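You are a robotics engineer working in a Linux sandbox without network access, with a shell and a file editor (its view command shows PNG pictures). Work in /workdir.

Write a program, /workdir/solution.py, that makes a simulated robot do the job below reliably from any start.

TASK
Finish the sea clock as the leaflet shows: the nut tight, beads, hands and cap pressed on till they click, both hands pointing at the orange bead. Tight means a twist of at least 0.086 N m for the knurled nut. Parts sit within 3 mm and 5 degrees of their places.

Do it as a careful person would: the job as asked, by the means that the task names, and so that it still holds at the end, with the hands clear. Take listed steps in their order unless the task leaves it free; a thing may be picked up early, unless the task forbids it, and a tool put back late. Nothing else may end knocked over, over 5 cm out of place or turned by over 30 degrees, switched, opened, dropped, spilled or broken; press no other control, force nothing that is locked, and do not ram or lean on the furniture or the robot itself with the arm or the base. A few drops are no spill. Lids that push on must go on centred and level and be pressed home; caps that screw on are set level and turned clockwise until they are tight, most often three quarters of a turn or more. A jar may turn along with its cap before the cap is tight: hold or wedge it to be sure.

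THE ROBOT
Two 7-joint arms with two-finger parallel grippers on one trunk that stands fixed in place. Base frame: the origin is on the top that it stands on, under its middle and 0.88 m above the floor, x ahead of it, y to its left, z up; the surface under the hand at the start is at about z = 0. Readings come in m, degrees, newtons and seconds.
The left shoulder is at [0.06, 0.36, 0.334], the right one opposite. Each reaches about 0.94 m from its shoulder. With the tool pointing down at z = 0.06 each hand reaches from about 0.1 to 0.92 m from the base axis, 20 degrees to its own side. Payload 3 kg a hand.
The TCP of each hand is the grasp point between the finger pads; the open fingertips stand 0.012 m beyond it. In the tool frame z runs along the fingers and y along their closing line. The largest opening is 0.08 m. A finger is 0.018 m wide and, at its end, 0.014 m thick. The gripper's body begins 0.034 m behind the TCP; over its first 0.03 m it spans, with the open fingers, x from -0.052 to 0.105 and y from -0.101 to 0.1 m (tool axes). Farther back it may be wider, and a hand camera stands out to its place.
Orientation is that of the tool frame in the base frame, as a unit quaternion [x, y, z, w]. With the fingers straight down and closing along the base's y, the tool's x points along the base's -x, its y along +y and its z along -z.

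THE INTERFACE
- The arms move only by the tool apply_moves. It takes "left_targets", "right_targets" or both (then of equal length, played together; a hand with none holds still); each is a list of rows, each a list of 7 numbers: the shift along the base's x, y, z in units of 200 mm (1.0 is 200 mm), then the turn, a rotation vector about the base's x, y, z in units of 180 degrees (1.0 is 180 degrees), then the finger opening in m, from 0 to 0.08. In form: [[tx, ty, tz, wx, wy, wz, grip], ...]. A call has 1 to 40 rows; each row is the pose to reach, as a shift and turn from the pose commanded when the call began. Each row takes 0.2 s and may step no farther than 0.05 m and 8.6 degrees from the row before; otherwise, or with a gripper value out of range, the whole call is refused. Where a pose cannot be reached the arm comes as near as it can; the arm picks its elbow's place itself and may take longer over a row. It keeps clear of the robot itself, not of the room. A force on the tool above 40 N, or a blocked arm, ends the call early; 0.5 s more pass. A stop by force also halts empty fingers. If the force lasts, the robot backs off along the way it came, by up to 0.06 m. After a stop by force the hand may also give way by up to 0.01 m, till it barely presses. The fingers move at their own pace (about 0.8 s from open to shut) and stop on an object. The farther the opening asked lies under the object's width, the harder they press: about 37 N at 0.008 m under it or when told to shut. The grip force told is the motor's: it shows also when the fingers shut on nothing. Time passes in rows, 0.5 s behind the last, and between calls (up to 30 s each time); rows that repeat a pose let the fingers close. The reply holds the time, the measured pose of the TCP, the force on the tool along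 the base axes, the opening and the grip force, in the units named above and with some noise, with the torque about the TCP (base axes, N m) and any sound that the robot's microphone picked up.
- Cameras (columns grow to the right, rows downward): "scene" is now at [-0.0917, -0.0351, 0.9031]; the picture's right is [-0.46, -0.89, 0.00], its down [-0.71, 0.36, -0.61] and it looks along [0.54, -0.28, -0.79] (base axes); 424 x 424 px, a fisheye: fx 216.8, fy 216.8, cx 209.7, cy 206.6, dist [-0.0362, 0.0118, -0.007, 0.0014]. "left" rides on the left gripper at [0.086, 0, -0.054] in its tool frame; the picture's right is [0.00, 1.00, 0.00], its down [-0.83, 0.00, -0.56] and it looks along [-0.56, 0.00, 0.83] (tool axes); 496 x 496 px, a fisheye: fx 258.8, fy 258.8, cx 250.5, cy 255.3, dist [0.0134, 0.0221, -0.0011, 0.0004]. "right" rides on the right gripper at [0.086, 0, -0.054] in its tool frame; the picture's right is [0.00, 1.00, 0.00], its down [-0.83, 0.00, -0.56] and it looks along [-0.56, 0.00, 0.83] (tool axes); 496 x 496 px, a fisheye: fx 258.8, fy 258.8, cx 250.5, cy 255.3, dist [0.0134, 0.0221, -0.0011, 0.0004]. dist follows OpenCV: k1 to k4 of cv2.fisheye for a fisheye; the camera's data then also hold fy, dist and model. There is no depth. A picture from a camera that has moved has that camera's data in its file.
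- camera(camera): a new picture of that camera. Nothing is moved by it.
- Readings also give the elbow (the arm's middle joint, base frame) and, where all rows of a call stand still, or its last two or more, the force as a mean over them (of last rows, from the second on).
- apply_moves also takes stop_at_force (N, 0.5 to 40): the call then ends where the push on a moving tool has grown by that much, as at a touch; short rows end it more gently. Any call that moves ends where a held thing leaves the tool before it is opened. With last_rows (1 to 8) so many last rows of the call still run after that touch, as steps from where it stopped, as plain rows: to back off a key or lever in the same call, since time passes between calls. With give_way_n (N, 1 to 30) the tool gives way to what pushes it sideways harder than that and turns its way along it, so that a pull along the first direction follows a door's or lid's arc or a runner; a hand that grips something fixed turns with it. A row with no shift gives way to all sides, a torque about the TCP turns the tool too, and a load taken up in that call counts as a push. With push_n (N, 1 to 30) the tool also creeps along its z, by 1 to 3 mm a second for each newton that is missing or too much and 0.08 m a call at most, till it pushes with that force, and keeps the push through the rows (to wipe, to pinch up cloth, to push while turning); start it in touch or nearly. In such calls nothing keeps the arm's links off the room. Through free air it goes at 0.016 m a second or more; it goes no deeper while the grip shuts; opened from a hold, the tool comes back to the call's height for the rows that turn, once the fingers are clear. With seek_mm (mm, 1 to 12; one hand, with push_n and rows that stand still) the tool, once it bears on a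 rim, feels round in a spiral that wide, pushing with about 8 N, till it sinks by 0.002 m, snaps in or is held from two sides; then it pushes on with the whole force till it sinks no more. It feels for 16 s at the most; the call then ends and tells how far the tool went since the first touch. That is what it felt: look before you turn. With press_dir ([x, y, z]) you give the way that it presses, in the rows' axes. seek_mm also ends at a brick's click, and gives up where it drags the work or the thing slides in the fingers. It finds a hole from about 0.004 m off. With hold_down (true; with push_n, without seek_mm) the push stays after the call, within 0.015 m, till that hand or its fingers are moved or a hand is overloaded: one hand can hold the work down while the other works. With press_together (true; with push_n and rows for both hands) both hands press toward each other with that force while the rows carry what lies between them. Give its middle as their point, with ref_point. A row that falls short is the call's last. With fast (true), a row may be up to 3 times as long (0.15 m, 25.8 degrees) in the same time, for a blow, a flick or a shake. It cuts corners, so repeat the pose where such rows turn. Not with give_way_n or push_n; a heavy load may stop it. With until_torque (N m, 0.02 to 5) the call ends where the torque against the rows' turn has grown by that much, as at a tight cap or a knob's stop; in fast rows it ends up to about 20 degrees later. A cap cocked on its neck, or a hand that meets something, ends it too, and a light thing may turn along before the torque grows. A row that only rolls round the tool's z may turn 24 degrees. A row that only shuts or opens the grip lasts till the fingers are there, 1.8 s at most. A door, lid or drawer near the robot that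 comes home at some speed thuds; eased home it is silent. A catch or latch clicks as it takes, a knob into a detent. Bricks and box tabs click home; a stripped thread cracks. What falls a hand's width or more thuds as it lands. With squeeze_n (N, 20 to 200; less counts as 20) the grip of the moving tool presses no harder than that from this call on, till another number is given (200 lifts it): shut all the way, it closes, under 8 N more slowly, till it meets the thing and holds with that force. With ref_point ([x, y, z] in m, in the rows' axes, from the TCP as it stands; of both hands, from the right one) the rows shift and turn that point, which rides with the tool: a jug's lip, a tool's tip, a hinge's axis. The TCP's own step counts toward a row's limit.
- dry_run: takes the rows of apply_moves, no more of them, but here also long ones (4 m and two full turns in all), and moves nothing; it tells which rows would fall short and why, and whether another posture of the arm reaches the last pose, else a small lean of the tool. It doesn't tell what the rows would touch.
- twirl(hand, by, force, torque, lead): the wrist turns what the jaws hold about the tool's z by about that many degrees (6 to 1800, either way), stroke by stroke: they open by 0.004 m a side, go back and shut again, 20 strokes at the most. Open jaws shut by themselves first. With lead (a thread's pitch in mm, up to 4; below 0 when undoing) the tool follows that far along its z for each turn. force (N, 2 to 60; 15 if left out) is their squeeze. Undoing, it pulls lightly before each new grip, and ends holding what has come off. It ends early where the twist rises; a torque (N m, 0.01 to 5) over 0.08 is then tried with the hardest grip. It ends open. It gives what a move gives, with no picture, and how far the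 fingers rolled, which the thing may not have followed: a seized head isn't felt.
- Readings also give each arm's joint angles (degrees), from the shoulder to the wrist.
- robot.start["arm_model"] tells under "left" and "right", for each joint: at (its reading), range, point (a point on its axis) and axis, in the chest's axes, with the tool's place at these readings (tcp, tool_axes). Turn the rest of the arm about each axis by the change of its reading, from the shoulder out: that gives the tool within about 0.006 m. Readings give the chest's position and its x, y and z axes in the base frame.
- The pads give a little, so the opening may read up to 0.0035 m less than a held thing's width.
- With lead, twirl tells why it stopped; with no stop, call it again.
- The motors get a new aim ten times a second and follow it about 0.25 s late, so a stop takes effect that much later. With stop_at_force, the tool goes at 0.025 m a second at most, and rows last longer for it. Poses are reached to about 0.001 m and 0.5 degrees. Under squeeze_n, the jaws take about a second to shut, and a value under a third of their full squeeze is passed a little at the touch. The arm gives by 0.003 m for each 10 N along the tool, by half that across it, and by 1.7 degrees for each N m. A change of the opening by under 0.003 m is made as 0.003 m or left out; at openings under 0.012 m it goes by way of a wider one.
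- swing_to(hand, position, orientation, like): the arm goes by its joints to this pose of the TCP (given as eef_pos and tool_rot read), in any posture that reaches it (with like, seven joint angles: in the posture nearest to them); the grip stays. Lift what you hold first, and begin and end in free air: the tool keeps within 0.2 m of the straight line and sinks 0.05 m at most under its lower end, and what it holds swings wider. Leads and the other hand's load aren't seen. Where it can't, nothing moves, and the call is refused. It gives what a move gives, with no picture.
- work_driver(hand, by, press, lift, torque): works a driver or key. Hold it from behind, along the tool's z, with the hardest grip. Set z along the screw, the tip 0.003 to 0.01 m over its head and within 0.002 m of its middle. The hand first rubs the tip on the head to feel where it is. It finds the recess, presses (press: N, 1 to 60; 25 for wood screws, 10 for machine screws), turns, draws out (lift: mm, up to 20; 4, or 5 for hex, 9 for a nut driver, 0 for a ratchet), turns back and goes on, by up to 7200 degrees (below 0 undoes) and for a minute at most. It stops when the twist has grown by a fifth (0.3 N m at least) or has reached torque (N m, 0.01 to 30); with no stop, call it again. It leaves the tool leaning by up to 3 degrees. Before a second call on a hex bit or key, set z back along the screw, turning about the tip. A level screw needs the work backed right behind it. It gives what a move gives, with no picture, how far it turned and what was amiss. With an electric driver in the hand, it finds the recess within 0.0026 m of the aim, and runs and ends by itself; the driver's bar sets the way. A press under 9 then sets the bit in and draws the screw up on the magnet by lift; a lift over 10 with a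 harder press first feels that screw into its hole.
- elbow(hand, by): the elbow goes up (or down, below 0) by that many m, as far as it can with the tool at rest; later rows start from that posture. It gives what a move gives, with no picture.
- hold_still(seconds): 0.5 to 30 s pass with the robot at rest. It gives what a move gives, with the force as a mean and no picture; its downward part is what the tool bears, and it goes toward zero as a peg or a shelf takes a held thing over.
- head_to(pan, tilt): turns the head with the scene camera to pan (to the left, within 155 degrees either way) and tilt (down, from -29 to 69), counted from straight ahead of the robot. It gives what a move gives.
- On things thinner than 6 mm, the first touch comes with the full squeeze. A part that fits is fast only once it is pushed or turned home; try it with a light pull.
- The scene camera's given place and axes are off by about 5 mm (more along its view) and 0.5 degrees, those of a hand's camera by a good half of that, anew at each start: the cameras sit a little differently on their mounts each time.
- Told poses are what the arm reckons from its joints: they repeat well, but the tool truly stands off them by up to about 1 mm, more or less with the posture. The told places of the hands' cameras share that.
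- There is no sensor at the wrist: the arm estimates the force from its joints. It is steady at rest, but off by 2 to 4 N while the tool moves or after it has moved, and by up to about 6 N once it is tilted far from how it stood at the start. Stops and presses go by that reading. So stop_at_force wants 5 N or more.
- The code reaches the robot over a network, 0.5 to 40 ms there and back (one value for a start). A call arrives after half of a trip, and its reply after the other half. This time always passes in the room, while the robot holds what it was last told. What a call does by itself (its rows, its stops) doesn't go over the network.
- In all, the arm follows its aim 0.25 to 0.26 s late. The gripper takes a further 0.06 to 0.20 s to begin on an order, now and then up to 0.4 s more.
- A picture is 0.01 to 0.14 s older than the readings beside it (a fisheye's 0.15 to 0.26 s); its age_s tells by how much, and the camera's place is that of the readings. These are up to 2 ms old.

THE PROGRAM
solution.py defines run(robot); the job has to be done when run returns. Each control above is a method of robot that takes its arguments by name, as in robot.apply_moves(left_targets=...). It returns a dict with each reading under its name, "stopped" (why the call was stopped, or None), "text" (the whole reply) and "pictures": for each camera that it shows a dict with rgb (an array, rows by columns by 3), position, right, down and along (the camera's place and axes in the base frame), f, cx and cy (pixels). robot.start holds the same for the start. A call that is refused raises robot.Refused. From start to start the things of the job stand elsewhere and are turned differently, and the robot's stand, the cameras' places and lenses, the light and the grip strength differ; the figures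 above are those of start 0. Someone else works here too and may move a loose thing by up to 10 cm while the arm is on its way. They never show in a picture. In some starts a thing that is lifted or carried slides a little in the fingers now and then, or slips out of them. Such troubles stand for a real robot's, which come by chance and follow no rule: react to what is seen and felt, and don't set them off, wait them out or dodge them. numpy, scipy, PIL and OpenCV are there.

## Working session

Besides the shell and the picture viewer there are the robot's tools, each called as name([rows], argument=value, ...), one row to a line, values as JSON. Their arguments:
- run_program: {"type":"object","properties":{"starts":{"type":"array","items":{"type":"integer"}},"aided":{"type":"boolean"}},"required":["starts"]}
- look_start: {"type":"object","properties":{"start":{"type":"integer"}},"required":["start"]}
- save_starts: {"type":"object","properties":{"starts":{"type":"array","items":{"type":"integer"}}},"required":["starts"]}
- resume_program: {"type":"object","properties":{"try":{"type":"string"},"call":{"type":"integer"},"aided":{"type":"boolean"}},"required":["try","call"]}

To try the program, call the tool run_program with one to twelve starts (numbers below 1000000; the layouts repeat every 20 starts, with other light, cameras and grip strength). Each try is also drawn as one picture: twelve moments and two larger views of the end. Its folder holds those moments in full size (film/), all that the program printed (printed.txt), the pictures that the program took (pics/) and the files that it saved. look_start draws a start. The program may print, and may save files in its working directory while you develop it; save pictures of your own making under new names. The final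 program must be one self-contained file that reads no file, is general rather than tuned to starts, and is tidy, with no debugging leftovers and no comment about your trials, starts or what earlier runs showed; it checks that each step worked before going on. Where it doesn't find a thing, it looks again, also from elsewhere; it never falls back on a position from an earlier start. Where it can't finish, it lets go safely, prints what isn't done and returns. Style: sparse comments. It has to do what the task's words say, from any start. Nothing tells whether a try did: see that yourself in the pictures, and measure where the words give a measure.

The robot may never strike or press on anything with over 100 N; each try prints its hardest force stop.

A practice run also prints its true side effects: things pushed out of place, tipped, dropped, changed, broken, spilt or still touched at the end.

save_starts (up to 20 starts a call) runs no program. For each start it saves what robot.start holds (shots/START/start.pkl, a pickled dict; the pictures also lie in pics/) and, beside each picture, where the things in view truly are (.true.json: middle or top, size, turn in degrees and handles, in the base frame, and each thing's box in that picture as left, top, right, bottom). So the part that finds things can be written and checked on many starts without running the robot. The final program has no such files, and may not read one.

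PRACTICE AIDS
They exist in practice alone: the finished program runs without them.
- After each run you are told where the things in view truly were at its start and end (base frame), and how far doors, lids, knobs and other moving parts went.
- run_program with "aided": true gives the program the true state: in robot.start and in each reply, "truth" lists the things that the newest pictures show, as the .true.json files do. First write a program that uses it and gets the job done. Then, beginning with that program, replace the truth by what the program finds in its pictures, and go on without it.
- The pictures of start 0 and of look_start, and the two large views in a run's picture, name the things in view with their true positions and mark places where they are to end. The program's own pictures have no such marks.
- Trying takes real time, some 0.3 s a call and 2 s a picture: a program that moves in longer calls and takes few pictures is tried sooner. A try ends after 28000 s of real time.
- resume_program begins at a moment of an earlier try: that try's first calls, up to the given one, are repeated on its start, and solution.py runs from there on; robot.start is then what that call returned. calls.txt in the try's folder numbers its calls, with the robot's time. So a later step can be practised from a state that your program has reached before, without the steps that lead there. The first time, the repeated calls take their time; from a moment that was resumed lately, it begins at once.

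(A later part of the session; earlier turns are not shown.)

```bash
cd /workdir; ls; cat src/p_eyes.py
```

```text
build.sh
dev
final.sh
log.txt
pics
runs
shots
solution.py
src
start0


class Watch:
    """Chooses the working arm and keeps the scene up to date with its camera."""

    def __init__(self, robot):
        self.arms = [Arm(robot, 'right'), Arm(robot, 'left')]
        self.arm, self.scene, self.surveys = self.arms[0], None, 0

    def begin(self):
        """Finds the clock and the board."""
        for arm in self.arms:
            arm.move(arm.aim + [-0.03, 0, 0.06])
            arm.move(np.array([0.3, arm.aim[1], arm.aim[2] + 0.04]), step=0.03)
        idle = self.arms[1]
        idle.swing(idle.rest.p, attitude(0), idle.chain.inverse(*idle.rest))
        clock, view = self.overlook()
        guesses = [Board(p, 0) for p in grid(clock.centre + [0.012, 0, 0], 0.11, 0.12, 0.012).reshape(-1, 3)]
        board = fit_board([view], guesses, 0.014)
        if board is None:
            raise Failed('the board was not found')
        self.scene = Scene(board, clock)
        self.calibrate()
        view.correct(self.arm.mount)
        self.scene.board = fit_board([view], [board], 0.008) or board
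        return self.scene

    def overlook(self):
        """Looks for the clock from high up."""
        arm = self.arm
        for y in (0.0, 0.08, -0.08, 0.15, -0.15):
            for _ in range(2):
                p = np.array([0.3, y, 0.3])
                q = arm.chain.inverse(p, 0, 25)
                if q is None or not arm.swing(p, attitude(0, 25), q):
                    break
                view = arm.look()
                clock = spot_clock(view)
                if clock is None:
                    break
                y, before = np.clip(clock.centre[1], -0.15, 0.15), y
                if abs(y - before) < 0.1:
                    return clock, view
        raise Failed('the clock was not found')

    def calibrate(self):
        """Finds how the camera sits on the hand, from the clock's dots as they show from all round."""
        arm, scene = self.arm, self.scene
        arm.open(0.08)
        shifts = sorted(grid(0 * UP, 0.1, 0.1, 0.02).reshape(-1, 3), key=np.linalg.norm)
        for _ in range(3):
            centre, out = scene.clock.centre, bearing(scene.clock.centre - arm.chain.shoulder)
            views = []
            for roll, pitch, side in ((-60, 0, 0), (-15, 30, 0), (-5, 0, 1), (5, 0, -1), (60, 30, 0), (100, 0, 0), (180, 0, 0)):
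                yaw = out + arm.chain.sense * roll
                p = at_height(centre, TRAVEL_Z + pitch / 2000) + pitch / 1500 * heading(yaw) + 0.06 * side * heading(yaw + 90)
                views += filter(None, [arm.look_from([Pose(p + shift, yaw, pitch) for shift in shifts], scene.room())])
            fit = fit_mount(views, centre, arm.mount)
            if fit:
                scene.clock, arm.mount = fit
                arm.wood, arm.calibrated = scene.wood(views), True
                log('WOOD', np.round(arm.wood, 2))
                return
            self.search_clock()
        raise Failed('the clock does not show clearly')

    def use(self, arm):
        if arm is not self.arm:
            if not self.arm.travel(self.arm.rest, self.scene.room()):
                raise Failed(f'the {self.arm.hand} arm cannot make way')
            self.arm = arm
        if not arm.calibrated:
            self.calibrate()

    def by_turns(self):
        return sorted(self.arms, key=lambda arm: arm is not self.arm)

    def survey(self, attempt=0):
        """Pictures the board from a zigzag of places, later also the cloth at its ends, and lists the parts."""
        self.surveys += 1
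        if self.surveys > 16:
            raise Failed('a part stays out of sight')
        self.find_clock()
        board, room, views = self.scene.board, self.scene.room(), []
        spots = [(0.0 if (k + attempt) % 2 else 0.05, y) for k, y in enumerate(np.linspace(-0.26, 0.26, 11))]
        for arm in self.by_turns():
            for x, y in spots[::1 if self.arm.aim[1] < board.centre[1] else -1]:
                poses = [Pose(board.at(x + dx, y, 0.135), 0, pitch + more)
                         for pitch in [0 if x else 20] for more, dx in ((0, 0), (10, 0.01), (10, 0.03))]
                if any(arm.can_be(pose, room, 0.08, 0.014, 0.014) for pose in poses):
                    self.use(arm)
                    arm.open(0.08)
                    views.append(arm.look_from(poses, room))
                    spots.remove((x, y))
        for y, x in product((-0.33, 0.33), (-0.15, -0.08, -0.01, 0.06)) if attempt else ():
            views.append(self.glance(board.at(x, y)))
        self.scene.scan([view for view in views if view])
        log('SCAN', *['\n      %s' % part for part in self.scene.parts[:14]])

    def glance(self, p, aside=(0.0, 0.0, 0.0)):
        """A close picture of p, if possible by an arm that can also work there, or None."""
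        def handy(arm):
            out = bearing(p - arm.chain.shoulder)
            return all(arm.chain.inverse(at_height(p, z), out) is not None for z in (p[2], TRAVEL_Z))

        for arm in sorted(self.by_turns(), key=handy, reverse=True):
            room = self.scene.room()
            if any(arm.can_be(pose, room, 0.08, 0.014, 0.014) for pose in arm.lookouts(p, room.board, aside)):
                self.use(arm)
                arm.open(0.08)
                view = arm.look_at(p, self.scene.room(), aside)
                if view:
                    return view
        return None

    def inspect(self, guess, desperate):
        """What lies at a guessed part's place, seen from close by, or None."""
        scene, colour, p = self.scene, guess.kind.colour, guess.centre
        views = [self.glance(p)]
        if views[0] is None:
            return None
        part = scene.measure(colour, views, p, 0.009, rough=guess.blade is not None)
        plain = part.upright and part.score > 0.6 and part.ground > 0.005 and scene.board.inset(part.centre) > 0.007
        if colour == 'pale' or not plain:
            p, inward = part.centre if part.score > CLEAR else p, bearing(scene.board.centre - p)
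            views += filter(None, [self.arm.look_at(p, scene.room(), 0.075 * heading(inward + a)) for a in (-110, 0, 110)])
            part = scene.measure(colour, views, p, 0.007)
        log('INSPECT', guess.kind.name, np.round(guess.centre * 1000), '%.2f' % guess.score, '->', part)
        if part.score > CLEAR:
            return part
        if colour != 'pale':
            return part if desperate and part.score > FAINT else None
        odd = scene.standing_out(views, grid(at_height(part.centre, 0), 0.03, 0.03, 0.001))
        log('  odd', odd[26:35, 26:35].max(), np.median(odd))
        if part.score > FAINT + 0.05 or scene.board.inset(part.centre) < 0 and odd[26:35, 26:35].max() > 0.3 + np.median(odd):
            return Part(WHITE, FAINT, at_height(part.centre, part.ground + WHITE.height / 2))
        return None

    def find(self, kind):
        """A loose part of that kind, or a pale thing on the cloth that may be one."""
        scene = self.scene
        for attempt in range(4):
            if attempt or not scene.parts:
                self.survey(attempt)
            guesses = [part for part in scene.parts if part.kind.colour == kind.colour]
            for guess in sorted(guesses, key=lambda part: (part.score < CLEAR, part.kind is not kind, -part.score)):
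                part = self.inspect(guess, attempt > 1)
                scene.parts.remove(guess)
                if part:
                    scene.parts.append(part)
                    if part.kind is kind or part.score < CLEAR:
                        return part
                elif guess.score > 0.6 and not attempt:
                    break
                elif attempt < 2:
                    scene.mirages.append(guess.centre)
        scene.mirages = []
        raise Setback('it was not found')

    def track(self, view, reach=0.005, twist=5):
        """Fits the clock afresh to a view; tells whether it showed well enough for that."""
        clock = self.scene.clock
        for reach, twist in ((reach, twist), (0.002, 1.5)):
            dots = find_dots(view, clock, reach, twist)
            if len(dots) < 4:
                log('TRACK few dots', len(dots))
                return False
            clock, _, misses = fit_clock([(view, dots)], clock)
        log('TRACK', np.round(clock.centre * 1000, 2), round(clock.noon, 2), np.round(misses, 1))
        if (misses < 0.8).sum() < 4:
            return False
        self.scene.clock = clock
        return True

    def search_clock(self):
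        high = [Pose(np.array([0.3, np.clip(self.scene.clock.centre[1], -y, y), 0.3]), 0, 25) for y in (0.15, 0)]
        view = self.arm.look_from(high, self.scene.room())
        self.scene.clock = view and spot_clock(view) or self.scene.clock

    def find_clock(self):
        """Looks at the clock from above, and from high up if it is no longer in its place."""
        for aside in (0 * UP, 0.04 * heading(0), 0.04 * heading(120), 0.04 * heading(240)):
            view = self.arm.look_at(self.scene.clock.centre, self.scene.room(), aside)
            if view and self.track(view, 0.012, 12):
                return
            self.search_clock()
        raise Failed('the clock was lost from sight')
```

```bash
cd /workdir; cat src/m_arm.py; cat dev/startposes.py; ls shots | head -100
```

```text
TRAVEL_Z = 0.115
GIVE = 0.0003  # m for each newton along the tool; half of that across it
EYE = np.array([0.086, 0.0, -0.054])


class Arm:
    """One arm with its gripper and camera."""

    def __init__(self, robot, hand):
        self.robot, self.hand, self.chain = robot, hand, Chain(robot.start, hand)
        self.mount, self.wood, self.calibrated = np.zeros(7), WOOD, False
        self.holding = self.clicked = False
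        self.read(robot.start)
        self.aim, self.aim_R, self.grip, self.unloaded = self.pos, self.R, min(self.width, 0.08), self.force
        self.trail, self.rest = [], Pose(at_height(self.chain.shoulder + [0.24, 0, 0], 0.62))

    @property
    def pose(self):
        return Pose(self.aim, bearing(self.aim_R[:, 1]) - 90, np.degrees(np.arcsin(self.aim_R[2, 0])))

    def read(self, reply):
        self.pos, self.q, self.force = (np.array(reply[f'{self.hand}_{key}']) for key in ('eef_pos', 'joint angles', 'force'))
        self.R = Rotation.from_quat(reply[f'{self.hand}_tool_rot']).as_matrix()
        self.width = reply[f'{self.hand}_grip_width']
        self.listen(reply)

    def listen(self, reply):
        self.clicked |= any(line.startswith('heard') and 'snap' in line for line in reply.get('text', '').splitlines())

    def arrive(self, reply, p, R):
        self.read(reply)
        self.aim, self.aim_R = (self.pos, self.R) if reply['stopped'] else (p, R)
        if any(word in (reply['stopped'] or '') for word in ('limit', 'blocked')):
            print(f'The {self.hand} arm was stopped near {self.pos.round(3)}: {reply["stopped"]}')
        if self.holding and (self.width < 0.008 or 'left the tool' in (reply['stopped'] or '')):
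            self.holding = False
            raise Setback('it slipped out of the fingers')
        return reply['stopped']

    def swing(self, p, R, q):
        """Goes by the joints to a pose near the angles q; where that is declined, by rows along the same path."""
        try:
            reply = self.robot.swing_to(hand=self.hand, position=p.tolist(), like=q.tolist(),
                                        orientation=Rotation.from_matrix(R).as_quat().tolist())
        except self.robot.Refused:
            path = [self.chain.forward(x)[:2] for x in np.linspace(self.q, q, 33)[1:-1]] + [(p, R)]
            rows = [[*(a - self.aim) / 0.2, *rotvec(A @ self.aim_R.T) / 180, self.grip] for a, A in path]
            if not self.can_follow(rows):
                return False
            reply = self.robot.apply_moves(**{f'{self.hand}_targets': rows})
        return not self.arrive(reply, p, R)

    def rows(self, p, roll=0.0, step=0.02, rate=20.0):
        n = int(max(1, np.ceil(np.linalg.norm(p - self.aim) / step), np.ceil(abs(roll) / rate)))
        whole = np.r_[(p - self.aim) / 0.2, 0, 0, roll / 180]
        return [(whole * k / n).tolist() + [self.grip] for k in range(1, n + 1)]

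    def move(self, p, roll=0.0, step=0.02, rate=20.0, hold=0, **options):
        """Goes straight to p, rolling about the upright; tells why it stopped, if it did."""
        rows = self.rows(p, roll, step, rate)
        reply = self.robot.apply_moves(**{f'{self.hand}_targets': rows + rows[-1:] * hold}, **options)
        return self.arrive(reply, p, turn(UP, roll) @ self.aim_R)

    def touch(self, p, force=6, step=0.002):
        """Goes slowly from free air to p; tells whether it met something on the way."""
        self.unloaded = self.force
        return self.move(p, step=step, stop_at_force=force)

    def push(self, **options):
        self.move(self.aim, hold=2, push_n=8, press_dir=[0, 0, -1], **options)
        self.aim = self.pos - 8 * GIVE * UP

    def press(self, force, lowest):
        """Presses down until it clicks or bears the force, yielding sideways; gives the height there, or None at lowest."""
        for _ in range(26):
            firm = self.clicked or self.force[2] > force
            if firm or self.pos[2] < lowest:
                break
            sideways = at_height(self.force - self.unloaded, 0)
            self.move(self.aim - 0.001 * UP + GIVE / 2 * sideways * ramp(np.linalg.norm(sideways), 1, 2))
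        reached = self.pos[2]
        self.move(self.pos + (0.0005 + max(self.force[2], 0) / 15000) * UP)
        return reached if firm else None

    def twirl(self, by, torque):
        self.holding = False
        reply = self.robot.twirl(hand=self.hand, by=by, torque=torque, force=15, lead=1.0)
        self.read(reply)
        self.aim, self.aim_R, self.grip = self.pos, self.R, self.width
        return reply

    def lift(self, z, **options):
        return self.move(at_height(self.aim, z), **options)

    def can_follow(self, rows):
        return 'every row is in reach' in self.robot.dry_run(**{f'{self.hand}_targets': rows})['text']

    def open(self, width):
        changed, self.grip, self.holding = width != self.grip, width, False
        if changed:
            self.move(self.aim)

    def shut(self, squeeze):
        self.grip = 0.0
        self.move(self.aim, squeeze_n=squeeze)
        self.holding = self.width > 0.008
        return self.holding

    def look(self):
        time.sleep(0.3)
        reply = self.robot.camera(camera=self.hand)
        self.listen(reply)
        hidden = self.pos + fingers(self.width) @ self.R.T
        return View(reply['pictures'][self.hand], self.mount, [hidden] if self.holding else np.split(hidden, 2), self.wood)

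    def link_gap(self, q, room):
        _, _, points, axes = self.chain.forward(q)
        elbow, wrist = (points[k] + np.outer([-0.06, 0, 0.06], axes[k]) for k in (3, 5))
        return room.distances(np.vstack([elbow, wrist, (elbow + wrist)[1] / 2])).min() - 0.055

    def gap(self, q, room):
        return min(*room.gaps(*self.chain.forward(q)[:2], self.width), self.link_gap(q, room))

    def route(self, pose, room):
        """Joint angles that lead to the pose clear of the room, by two stops at most, or None."""
        stops = [self.q, self.chain.inverse(*pose)]
        if stops[1] is None:
            return None

        @cache
        def clear(i, j):
            a, b = stops[i], stops[j]
            least = min(0.012, self.gap(a, room) - 0.002, self.gap(b, room) - 0.002)
            floors = np.linspace(least, max(least, 0), 2 + int(np.abs(b - a).max() / 6))
            return all(self.gap(q, room) > floor for q, floor in zip(np.linspace(a, b, len(floors)), floors))

        def length(path):
            return sum(np.linalg.norm((stops[i] - stops[j]) * [2, 2, 2, 2, 1, 1, 0.5]) + 20 for i, j in pairwise((0, *path, 1)))

        if clear(0, 1):
            return stops[1:]
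        places = [room.board.at(0.02, y, 0.16) for y in (-0.2, 0, 0.2)] + [np.array([0.3, y, 0.33]) for y in (-0.15, 0, 0.15)]
        ways = [Pose(p, yaw) for p in places for yaw in (self.pose.yaw, pose.yaw, 0)]
        ways += [way._replace(p=way.p + 0.05 * UP) for way in (pose, self.pose)]
        postures = self.trail + [self.chain.inverse(*way) for way in ways]
        stops += [q for q in postures if q is not None and self.gap(q, room) > 0.012]
        for path in sorted((path for n in (1, 2) for path in permutations(range(2, len(stops)), n)), key=length):
            if clear(path[-1], 1) and clear(0, path[0]) and clear(path[0], path[-1]):
                return [stops[k] for k in (*path, 1)]
        return None

    def travel(self, pose, room):
        """Rises clear of the work and swings to the pose; tells whether it got there."""
        if self.aim[2] < TRAVEL_Z - 0.001:
            self.lift(TRAVEL_Z, step=0.012)
        stops = self.route(pose, room)
        for goal in stops or []:
            self.trail = self.trail[-2:] + [self.q]
            legs = max(np.linalg.norm(self.chain.forward(goal)[0] - self.pos) / 0.3, np.abs(goal - self.q).max() / 130)
            for q in np.linspace(self.q, goal, 2 + int(legs))[1:]:
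                last = np.allclose(q, stops[-1])
                if not self.swing(*((pose.p, attitude(*pose[1:])) if last else self.chain.forward(q)[:2]), q):
                    return False
        return bool(stops)

    def can_be(self, pose, room, opening, finger_gap, body_gap):
        """Whether the hand fits at the pose and can come down to it from the height of travel."""
        if any(np.array(room.gaps(pose.p, attitude(*pose[1:]), opening)) < [finger_gap, body_gap]):
            return False
        postures = (self.chain.inverse(at_height(pose.p, z), *pose[1:]) for z in {pose.p[2], max(pose.p[2], TRAVEL_Z)})
        return all(q is not None and self.link_gap(q, room) > body_gap - 0.004 for q in postures)

    def look_from(self, poses, room):
        """A picture from the first of the poses that can be reached, or None."""
        for pose in poses:
            if self.can_be(pose, room, self.width, 0.014, 0.014) and self.travel(pose, room):
                return self.look()
        return None

    def lookouts(self, p, board, aside):
        """Poses that show p, those with the camera straight above p + aside first."""
        now, choices = self.pose.yaw, []
        inward = at_height(board.at(0, np.clip(board.local(p)[1], -0.18, 0.18)) - p - aside, 0)
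        inward /= np.linalg.norm(inward) + 0.01
        for pull, yaw, pitch in product((0.0, 0.02, 0.04, 0.07, 0.1), range(0, 360, 15), (0, 20)):
            R = attitude(yaw, pitch)
            tcp = at_height(p + aside + pull * inward - R @ EYE, TRAVEL_Z)
            x, y, z = (p - tcp) @ R - EYE
            if -0.85 < x / z < 0.15 and abs(y / z) < 0.8:
                choices.append((pull + abs(wrap(yaw - now)) / 2e4 + pitch / 4e3, Pose(tcp, yaw, pitch)))
        return [pose for _, pose in sorted(choices, key=lambda choice: choice[0])]

    def look_at(self, p, room, aside=(0.0, 0.0, 0.0)):
        return self.look_from(self.lookouts(p, room.board, aside), room)
exec(open('dev/lib.py').read())
import json
for d in sorted(glob.glob('shots/*'),key=lambda d:int(d.split('/')[1])):
    st=pickle.load(open(d+'/start.pkl','rb'))
    row=d
    for h in('left','right'):
        R=Rotation.from_quat(st[h+'_tool_rot']).as_matrix()
        row+='  %s %s y%d p%d q%s'%(h[0],np.round(np.array(st[h+'_eef_pos'])*1000).astype(int).tolist(),bearing(R[:,1])-90,np.degrees(np.arcsin(R[2,0])),np.round(st[h+'_joint angles']).astype(int).tolist())
    print(row.replace(', ',','))
0
1
10
11
12
13
14
15
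16
17
18
19
2
3
4
5
6
7
8
9
```

View /workdir/runs/058_start209/pics/000_scene.png

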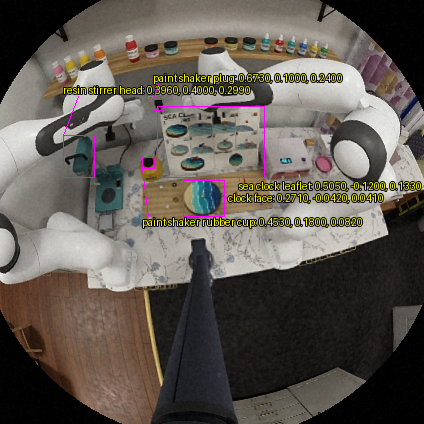

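```bash
cd /workdir; cat src/e_room.py; cat src/c_chain.py; python3 dev/startposes.py; ls runs | tail -20; ls runs/057*209* 
```

```text
BOARD_Z, BOARD_HALF = 0.009, np.array([0.1, 0.29])
BASES = np.array([[0.06, 0.36, 0.0], [0.06, -0.36, 0.0]])

# Room left to the things round the board, in its axes.
# Boxes: x from, x to, y from, y to, height, rise along x. Posts: x, y, radius, height.
BENCH_BOXES = np.array([
    [0.105, 1.0, -0.30, 0.19, 0.01, 1.45],
    [-0.13, 1.0, 0.37, 1.0, 0.028, 0.0],
    [0.02, 1.0, 0.41, 1.0, 0.4, 0.0],
    [0.035, 1.0, -1.0, -0.295, 0.105, 0.0],
    [-0.005, 1.0, -1.0, -0.35, 0.05, 0.0],
    [0.21, 1.0, -1.0, 1.0, 1.0, 0.0],
    [-0.28, 1.0, 0.59, 1.0, 1.0, 0.0],
])
BENCH_POSTS = (
    (0.168, 0.24, 0.06, 0.025), (0.168, 0.24, 0.055, 0.05), (0.168, 0.24, 0.051, 0.071), (0.168, 0.24, 0.035, 0.1),
    (0.114, 0.405, 0.025, 0.055),
)


def warmth(rgb):
    return (rgb[..., 0] - rgb[..., 2]) / (rgb[..., 0] + rgb[..., 2] + 20)


class Board:
    def __init__(self, centre, yaw):
        self.centre, self.yaw, self.axes = at_height(centre, 0), yaw, turn(UP, yaw)

    def local(self, points):
        return (points - self.centre) @ self.axes

    def at(self, x, y, z=BOARD_Z):
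        return self.centre + self.axes @ [x, y, z]

    def inset(self, points):
        """How far inside the board's edge the points lie."""
        return (BOARD_HALF - np.abs(self.local(points)[..., :2])).min(-1)

    def way_in(self, points, spare):
        """The least shift after which none of the points lies farther than spare beyond the board's edge."""
        flat, half = self.local(points)[:, :2], BOARD_HALF + spare
        return self.axes[:, :2] @ (np.maximum(-half - flat.min(0), 0) - np.maximum(flat.max(0) - half, 0))


def fit_board(views, guesses, gap):
    """Fits the board's outline to the edge between wood and cloth, from the best of the guesses."""
    warm = [blur(warmth(view.rgb), 0.8) for view in views]
    along = np.linspace(-0.96, 0.96, 60)
    rim = np.concatenate([np.c_[np.full(60, s), along, np.zeros(60)] for s in (-1, 1)]
                         + [np.c_[along[::2], np.full(30, s), np.zeros(30)] for s in (-1, 1)])
    outward = np.trunc(rim)
    rim = rim * np.r_[BOARD_HALF, 0] + BOARD_Z * UP

    def contrast(board, gap):
        points = board.centre + np.array([rim - gap * outward, rim + gap * outward]) @ board.axes.T
        steps = np.array([np.subtract(*view.sample(points, image)) for view, image in zip(views, warm)])
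        return np.clip(steps, 0, 0.25)[seen].mean()

    seen = np.array([view.shows(guesses[len(guesses) // 2].at(0, 0, 0) + rim) for view in views])
    board = max(guesses, key=lambda board: contrast(board, gap))
    while gap > 0.0009:
        steps = np.stack(np.mgrid[-2:3, -2:3, -1:2], -1).reshape(-1, 3) * [gap / 3, gap / 3, gap * 100]
        board = max((Board(board.centre + step, board.yaw + step[2]) for step in steps), key=lambda b: contrast(b, gap))
        gap /= 2
    return board if contrast(board, 0.005) > 0.06 else None


def block(x, y, z, step):
    """Points that fill a box."""
    spans = [np.linspace(a, b, int(np.ceil(abs(b - a) / step)) + 1) for a, b in (x, y, z)]
    return np.stack(np.meshgrid(*spans), -1).reshape(-1, 3)


FINGER = np.concatenate([
    block((-0.009, 0.009), (0, 0.014), (0.012, -0.004), 0.005),
    block((-0.012, 0.012), (0.012, 0.027), (-0.018, -0.032), 0.012),
])
BODY = np.concatenate([
    block((-0.019, 0.019), (-0.103, 0.103), (-0.034, -0.034), 0.011),
    block((-0.029, 0.029), (-0.103, 0.103), (-0.1, -0.06), 0.03),
    block((-0.053, -0.03), (-0.017, 0.017), (-0.081, -0.044), 0.012),
    block((-0.04, 0.04), (-0.088, -0.05), (-0.15, -0.112), 0.04),
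    [[x, y, z] for y in (-0.013, 0, 0.013)
     for x, z in ((0.091, -0.049), (0.108, -0.072), (0.074, -0.061), (0.091, -0.084), (0.06, -0.075), (0.04, -0.082))],
    [r * heading(a) + [0, 0, z] for a in range(0, 360, 30) for r, z in ((0.047, -0.11), (0.062, -0.18), (0.062, -0.26))],
])


def fingers(opening):
    one = FINGER + [0, opening / 2, 0]
    return np.concatenate([one, one * [1, -1, 1]])


class Room:
    """What a hand has to keep clear of; posts are upright cylinders (x, y, radius, top)."""

    def __init__(self, board, posts):
        self.board = board
        self.posts = np.array(posts + [[*board.at(x, y)[:2], radius, top] for x, y, radius, top in BENCH_POSTS])
        slab = [[-BOARD_HALF[0], BOARD_HALF[0], -BOARD_HALF[1], BOARD_HALF[1], BOARD_Z, 0], [-9, 9, -9, 9, 0, 0]]
        self.boxes = np.concatenate([BENCH_BOXES, slab])

    def distances(self, points):
        x, y, z = self.board.local(points).T[:, :, None]
        x0, x1, y0, y1, top, rise = self.boxes.T
        aside = np.maximum(np.maximum(x0 - x, x - x1), np.maximum(y0 - y, y - y1))
        boxes = np.maximum(aside, (z - top - rise * (x - x0)) / np.hypot(1, rise))
        aside = np.linalg.norm(points[:, None, :2] - self.posts[:, :2], axis=-1) - self.posts[:, 2]
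        return np.minimum(boxes.min(1), np.maximum(aside, z - self.posts[:, 3]).min(1))

    def gaps(self, p, R, opening):
        """The least distances of the fingers and of the rest of the hand from anything."""
        return [self.distances(p + points @ R.T).min() for points in (fingers(opening), BODY)]


class Chain:
    """Kinematics of one arm, from the robot's own arm model."""

    def __init__(self, start, hand):
        model, chest = start['arm_model'][hand], np.array(start['chest position'])
        self.at = np.array(model['at'])
        self.low, self.high = np.array(model['range']).T
        self.points = np.array(model['point']) + chest
        self.axes = np.array([a / np.linalg.norm(a) for a in np.array(model['axis'])])
        self.tcp = np.array(model['tcp']) + chest
        self.tool = np.array(model['tool_axes']).T
        self.shoulder = self.points[0]
        self.sense = np.sign(self.axes[0][2])

    def forward(self, q):
        R, t, points, axes = np.eye(3), np.zeros(3), [], []
        for p, a, d in zip(self.points, self.axes, q - self.at):
            points.append(R @ p + t)
            axes.append(R @ a)
            Q = turn(a, d)
            t, R = t + R @ (p - Q @ p), R @ Q
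        return R @ self.tcp + t, R @ self.tool, np.array(points), np.array(axes)

    def inverse(self, p, yaw, pitch=0.0):
        """Joint angles with the elbow up, or None."""
        R = attitude(yaw, pitch)
        out = p - 0.21 * R[:, 2] - self.shoulder
        swing, far = bearing(out), np.hypot(out[0], out[1])
        middle = (self.low[6] + self.high[6]) / 2
        roll = middle + wrap(self.sense * (swing - yaw) - middle)
        q = np.array([self.sense * swing, 150 * far - 58, 0, 195 - 130 * far, 0, 45, roll])
        rest, keep = q.copy(), np.diag([0.004, 0, 0.02, 0, 0.006, 0, 0])
        for step in range(40):
            tcp, tool, points, axes = self.forward(q)
            miss = np.r_[p - tcp, 0.3 * cv2.Rodrigues(R @ tool.T)[0].ravel()]
            if step > 8 and np.abs(miss).max() < 2e-4:
                return q
            J = np.vstack([np.cross(axes, tcp - points).T, 0.3 * axes.T])
            pull = keep @ keep * (step < 8)
            dq = np.linalg.solve(J.T @ J + pull + 1e-4 * np.eye(7), J.T @ miss - pull @ np.radians(q - rest))
            q = np.clip(q + np.clip(np.degrees(dq), -20, 20), self.low + 1.5, self.high - 1.5)
        return None
shots/0  l [310,269,326] y0 p0 q[4,-57,15,164,13,72,8]  r [474,-101,339] y0 p0 q[26,-10,6,129,1,61,31]
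shots/1  l [473,330,364] y0 p0 q[-1,-25,5,139,2,66,2]  r [468,-125,315] y0 p0 q[23,-12,7,135,2,57,29]
shots/2  l [470,304,348] y0 p0 q[2,-24,5,141,2,63,6]  r [479,-79,276] y0 p0 q[29,-4,5,132,0,52,34]
shots/3  l [448,424,363] y0 p0 q[-8,-29,-1,143,-1,66,-9]  r [485,-30,279] y0 p0 q[33,2,5,125,0,54,38]
shots/4  l [444,341,335] y0 p0 q[2,-29,0,147,0,62,3]  r [485,-9,326] y0 p0 q[35,1,5,118,0,61,40]
shots/5  l [378,303,281] y0 p0 q[7,-38,3,162,2,56,8]  r [483,-42,310] y0 p0 q[32,-2,5,124,0,58,37]
shots/6  l [364,320,364] y0 p0 q[3,-46,4,154,3,72,5]  r [484,-39,288] y0 p0 q[32,0,5,125,0,55,37]
shots/7  l [466,461,364] y0 p0 q[-13,-24,-1,139,0,65,-14]  r [479,-78,352] y0 p0 q[29,-8,5,125,1,63,33]
shots/8  l [368,316,364] y0 p0 q[4,-46,4,154,3,72,5]  r [477,-89,299] y0 p0 q[28,-6,5,131,1,55,32]
shots/9  l [408,263,362] y0 p0 q[19,-35,-3,147,-2,68,17]  r [472,-111,290] y0 p0 q[26,-8,5,135,1,54,30]
shots/10  l [405,561,364] y0 p0 q[-30,-28,-1,142,0,66,-30]  r [481,62,262] y0 p0 q[41,12,4,113,-1,54,46]
shots/11  l [471,302,324] y0 p0 q[4,-23,4,143,2,59,7]  r [481,-66,361] y0 p0 q[56,-8,-20,122,-3,65,37]
shots/12  l [479,472,357] y0 p0 q[-13,-21,-2,137,-1,64,-14]  r [485,-8,354] y0 p0 q[35,0,5,115,0,65,40]
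shots/13  l [477,293,272] y0 p0 q[6,-17,3,147,1,50,8]  r [479,-76,346] y0 p0 q[29,-8,5,125,1,62,34]
shots/14  l [457,323,324] y0 p0 q[4,-26,1,146,1,60,5]  r [481,-60,358] y0 p0 q[70,-8,-33,122,-4,64,39]
shots/15  l [385,294,269] y0 p0 q[6,-35,6,162,4,53,8]  r [477,-88,349] y0 p0 q[68,-11,-33,126,-7,63,38]
shots/16  l [374,310,324] y0 p0 q[4,-42,4,158,3,64,6]  r [470,-117,314] y0 p0 q[24,-11,7,134,2,57,29]
shots/17  l [337,349,336] y0 p0 q[1,-52,1,162,1,71,2]  r [485,-20,310] y0 p0 q[34,1,5,121,0,58,39]
shots/18  l [410,259,260] y0 p0 q[10,-27,7,157,4,50,13]  r [475,-100,257] y0 p0 q[27,-4,5,136,0,49,32]
shots/19  l [420,436,349] y0 p0 q[-11,-33,-1,148,-1,65,-12]  r [482,-58,292] y0 p0 q[30,-2,6,128,0,55,35]
055_start126
055_start130
055_start139
056_start124
056_start128
056_start131
056_start134
056_start137
056_start150
057_start200
057_start202
057_start205
057_start206
057_start208
057_start209
057_start210
057_start213
057_start216
057_start219
058_start209
calls.txt
film
film.png
pics
printed.txt
solution.py
```

View /workdir/runs/058_start209/pics/000_left.png

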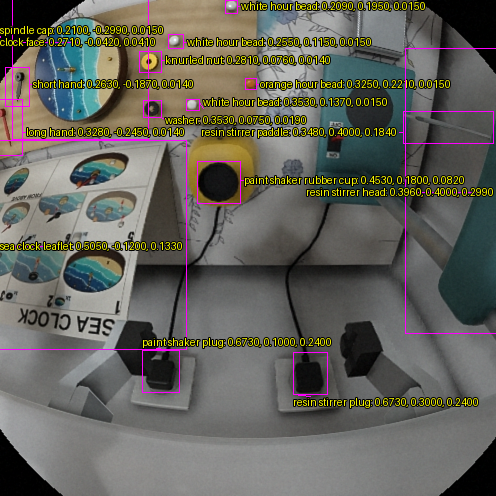

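```bash
cd /workdir; head -c 2500 runs/057_start209/calls.txt; echo; head -20 runs/057_start209/printed.txt; ls runs/057_start209/film runs/057_start209/pics | head -40; grep -l -i "blocked" runs/*/printed.txt runs/*/log.txt 2>/dev/null; cat dev/main.py dev/exA.py build.sh final.sh
```

```text
1 1.4 s apply_moves
2 2.9 s apply_moves
3 5.3 s apply_moves
4 6.6 s apply_moves
5 8.2 s swing_to
6 9.8 s swing_to
7 10.1 s camera
8 12.2 s swing_to
9 12.5 s camera
10 14.5 s swing_to
11 14.8 s camera
12 16.5 s swing_to
13 16.9 s camera
14 18.2 s swing_to
15 18.6 s camera
16 20.1 s swing_to
17 20.4 s camera
18 22.8 s swing_to
19 23.1 s camera
20 25.7 s swing_to
21 26.0 s camera
22 28.7 s swing_to
23 29.0 s camera
24 31.4 s swing_to
25 33.6 s swing_to
26 34.0 s camera
27 35.0 s swing_to
28 35.3 s camera
29 36.6 s swing_to
30 36.9 s camera
31 38.2 s swing_to
32 38.5 s camera
33 39.7 s swing_to
34 40.0 s camera
35 41.2 s swing_to
36 41.6 s camera
37 42.8 s swing_to
38 43.1 s camera
39 44.4 s swing_to
40 44.7 s camera
41 46.0 s swing_to
42 46.3 s camera
43 47.6 s swing_to
44 47.9 s camera
45 49.1 s swing_to
46 49.5 s camera
47 61.9 s swing_to
48 62.2 s camera
49 64.5 s swing_to
50 64.8 s camera
51 66.2 s swing_to
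52 66.5 s camera
53 69.3 s swing_to
54 69.6 s camera
55 72.4 s apply_moves
56 74.7 s swing_to
57 77.0 s swing_to
58 77.0 s dry_run
59 78.1 s apply_moves
60 78.4 s camera
61 79.1 s apply_moves
62 80.8 s apply_moves
63 82.2 s apply_moves
64 84.5 s apply_moves
65 86.0 s swing_to
66 86.0 s dry_run
67 86.3 s camera
68 87.0 s apply_moves
69 88.2 s apply_moves
70 92.2 s apply_moves
71 93.3 s apply_moves
72 110.8 s apply_moves
73 111.1 s camera
74 112.5 s apply_moves
75 114.6 s apply_moves
76 114.9 s camera
77 116.2 s apply_moves
78 117.7 s swing_to
79 118.0 s camera
80 121.3 s apply_moves
81 123.0 s swing_to
82 123.0 s dry_run
83 124.1 s apply_moves
84 124.4 s camera
85 125.1 s apply_moves
86 126.8 s apply_moves
87 127.9 s apply_moves
88 130.4 s apply_moves
89 132.1 s swing_to
90 132.1 s dry_run
91 132.4 s camera
92 133.2 s apply_moves
93 134.1 s apply_moves
94 138.5 s apply_moves
95 139.4 s apply_moves
96 141.2 s apply_moves
97 141.5 s camera
98 143.0 s apply_moves
99 143.7 s apply_moves
100 144.6 s apply_moves
101 146.3 s apply_moves
102 147.2 s apply_moves
103 206.8 s twirl
104 277.1 s twirl
105 327.4 s twirl
106 340.3 s twirl
107 341.2 s apply_moves
108 343.2 s apply_moves
109 344.6 s apply_moves
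110 346.4 s swing_to
111 346.4 s dry_run
112 346.8 s camera
113 347.5 s apply_moves
114 348.8 s apply_moves
115 351.3 s apply_moves
116 352.0 s apply_moves
117 352.7 s apply_moves
118 353.4 s apply_moves
119 354.1 s apply_moves
120 355.2 s apply_moves
121 357.2 s apply_moves
122 357.5 s camera
123 358.9 s apply_moves
124 361.2 s swing_to
125 361.5 s camera
126 36
The left arm was stopped near [0.411 0.219 0.396]: stopped in row 4 (left hand): the arm was blocked (forearm on something outside); the commanded pose is now the measured one
white bead at 9 o'clock: it is no longer there
long hand: it sits askew
The clock is finished.
runs/057_start209/film:
00_0s.png
01_26s.png
02_43s.png
03_75s.png
04_111s.png
05_139s.png
06_277s.png
07_385s.png
08_477s.png
09_590s.png
10_695s.png
11_847s.png

runs/057_start209/pics:
000_left.json
000_left.png
000_right.json
000_right.png
000_scene.json
000_scene.png
008_right.json
008_right.png
011_right.json
011_right.png
013_right.json
013_right.png
015_right.json
015_right.png
018_right.json
018_right.png
020_right.json
020_right.png
022_right.json
022_right.png
025_right.json
025_right.png
027_right.json
027_right.png
031_right.json
runs/005_start0/printed.txt
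runs/014_start0/printed.txt
runs/057_start209/printed.txt
runs/037_start9/log.txt
_run, _Job, JOBS = run, Job, []
def Job(robot):
    JOBS.append(_Job(robot)); return JOBS[0]
def run(robot):
    try:
        _run(Spy(robot))
    finally:
        finish(JOBS[0]); log('END', time.process_time(), time.time() - T0)

def run(robot):
    st = dict(pickle.load(open('/workdir/shots/10/start.pkl', 'rb'))) if 'arm_model' not in robot.start else {}
    st.update(robot.start)
    spy = Spy(robot); spy.start = st
    arm = Arm(spy, 'right')
    arm.grip = 0.0
    arm.aim_R = arm.R
    arm.move(arm.aim + 0.002 * UP); arm.move(arm.aim - 0.002 * UP, step=0.001)
    idle = arm.force.copy()
    for _ in range(16):
        if 'snap' in arm.heard or arm.force[2] > 29: break
        side = (arm.force - idle) * [1, 1, 0]
        arm.move(arm.aim - 0.001 * UP + 0.00015 * side)
    arm.lift(arm.pos[2] + 0.002)
#!/bin/bash
cd /workdir; cat src/[a-y]_*.py dev/spy.py dev/${1:-main}.py > solution.py; python -c "import solution"
#!/bin/bash
cd /workdir; cat src/[a-y]_*.py | grep -v '^ *log(' > solution.py; python -c "import solution"
```

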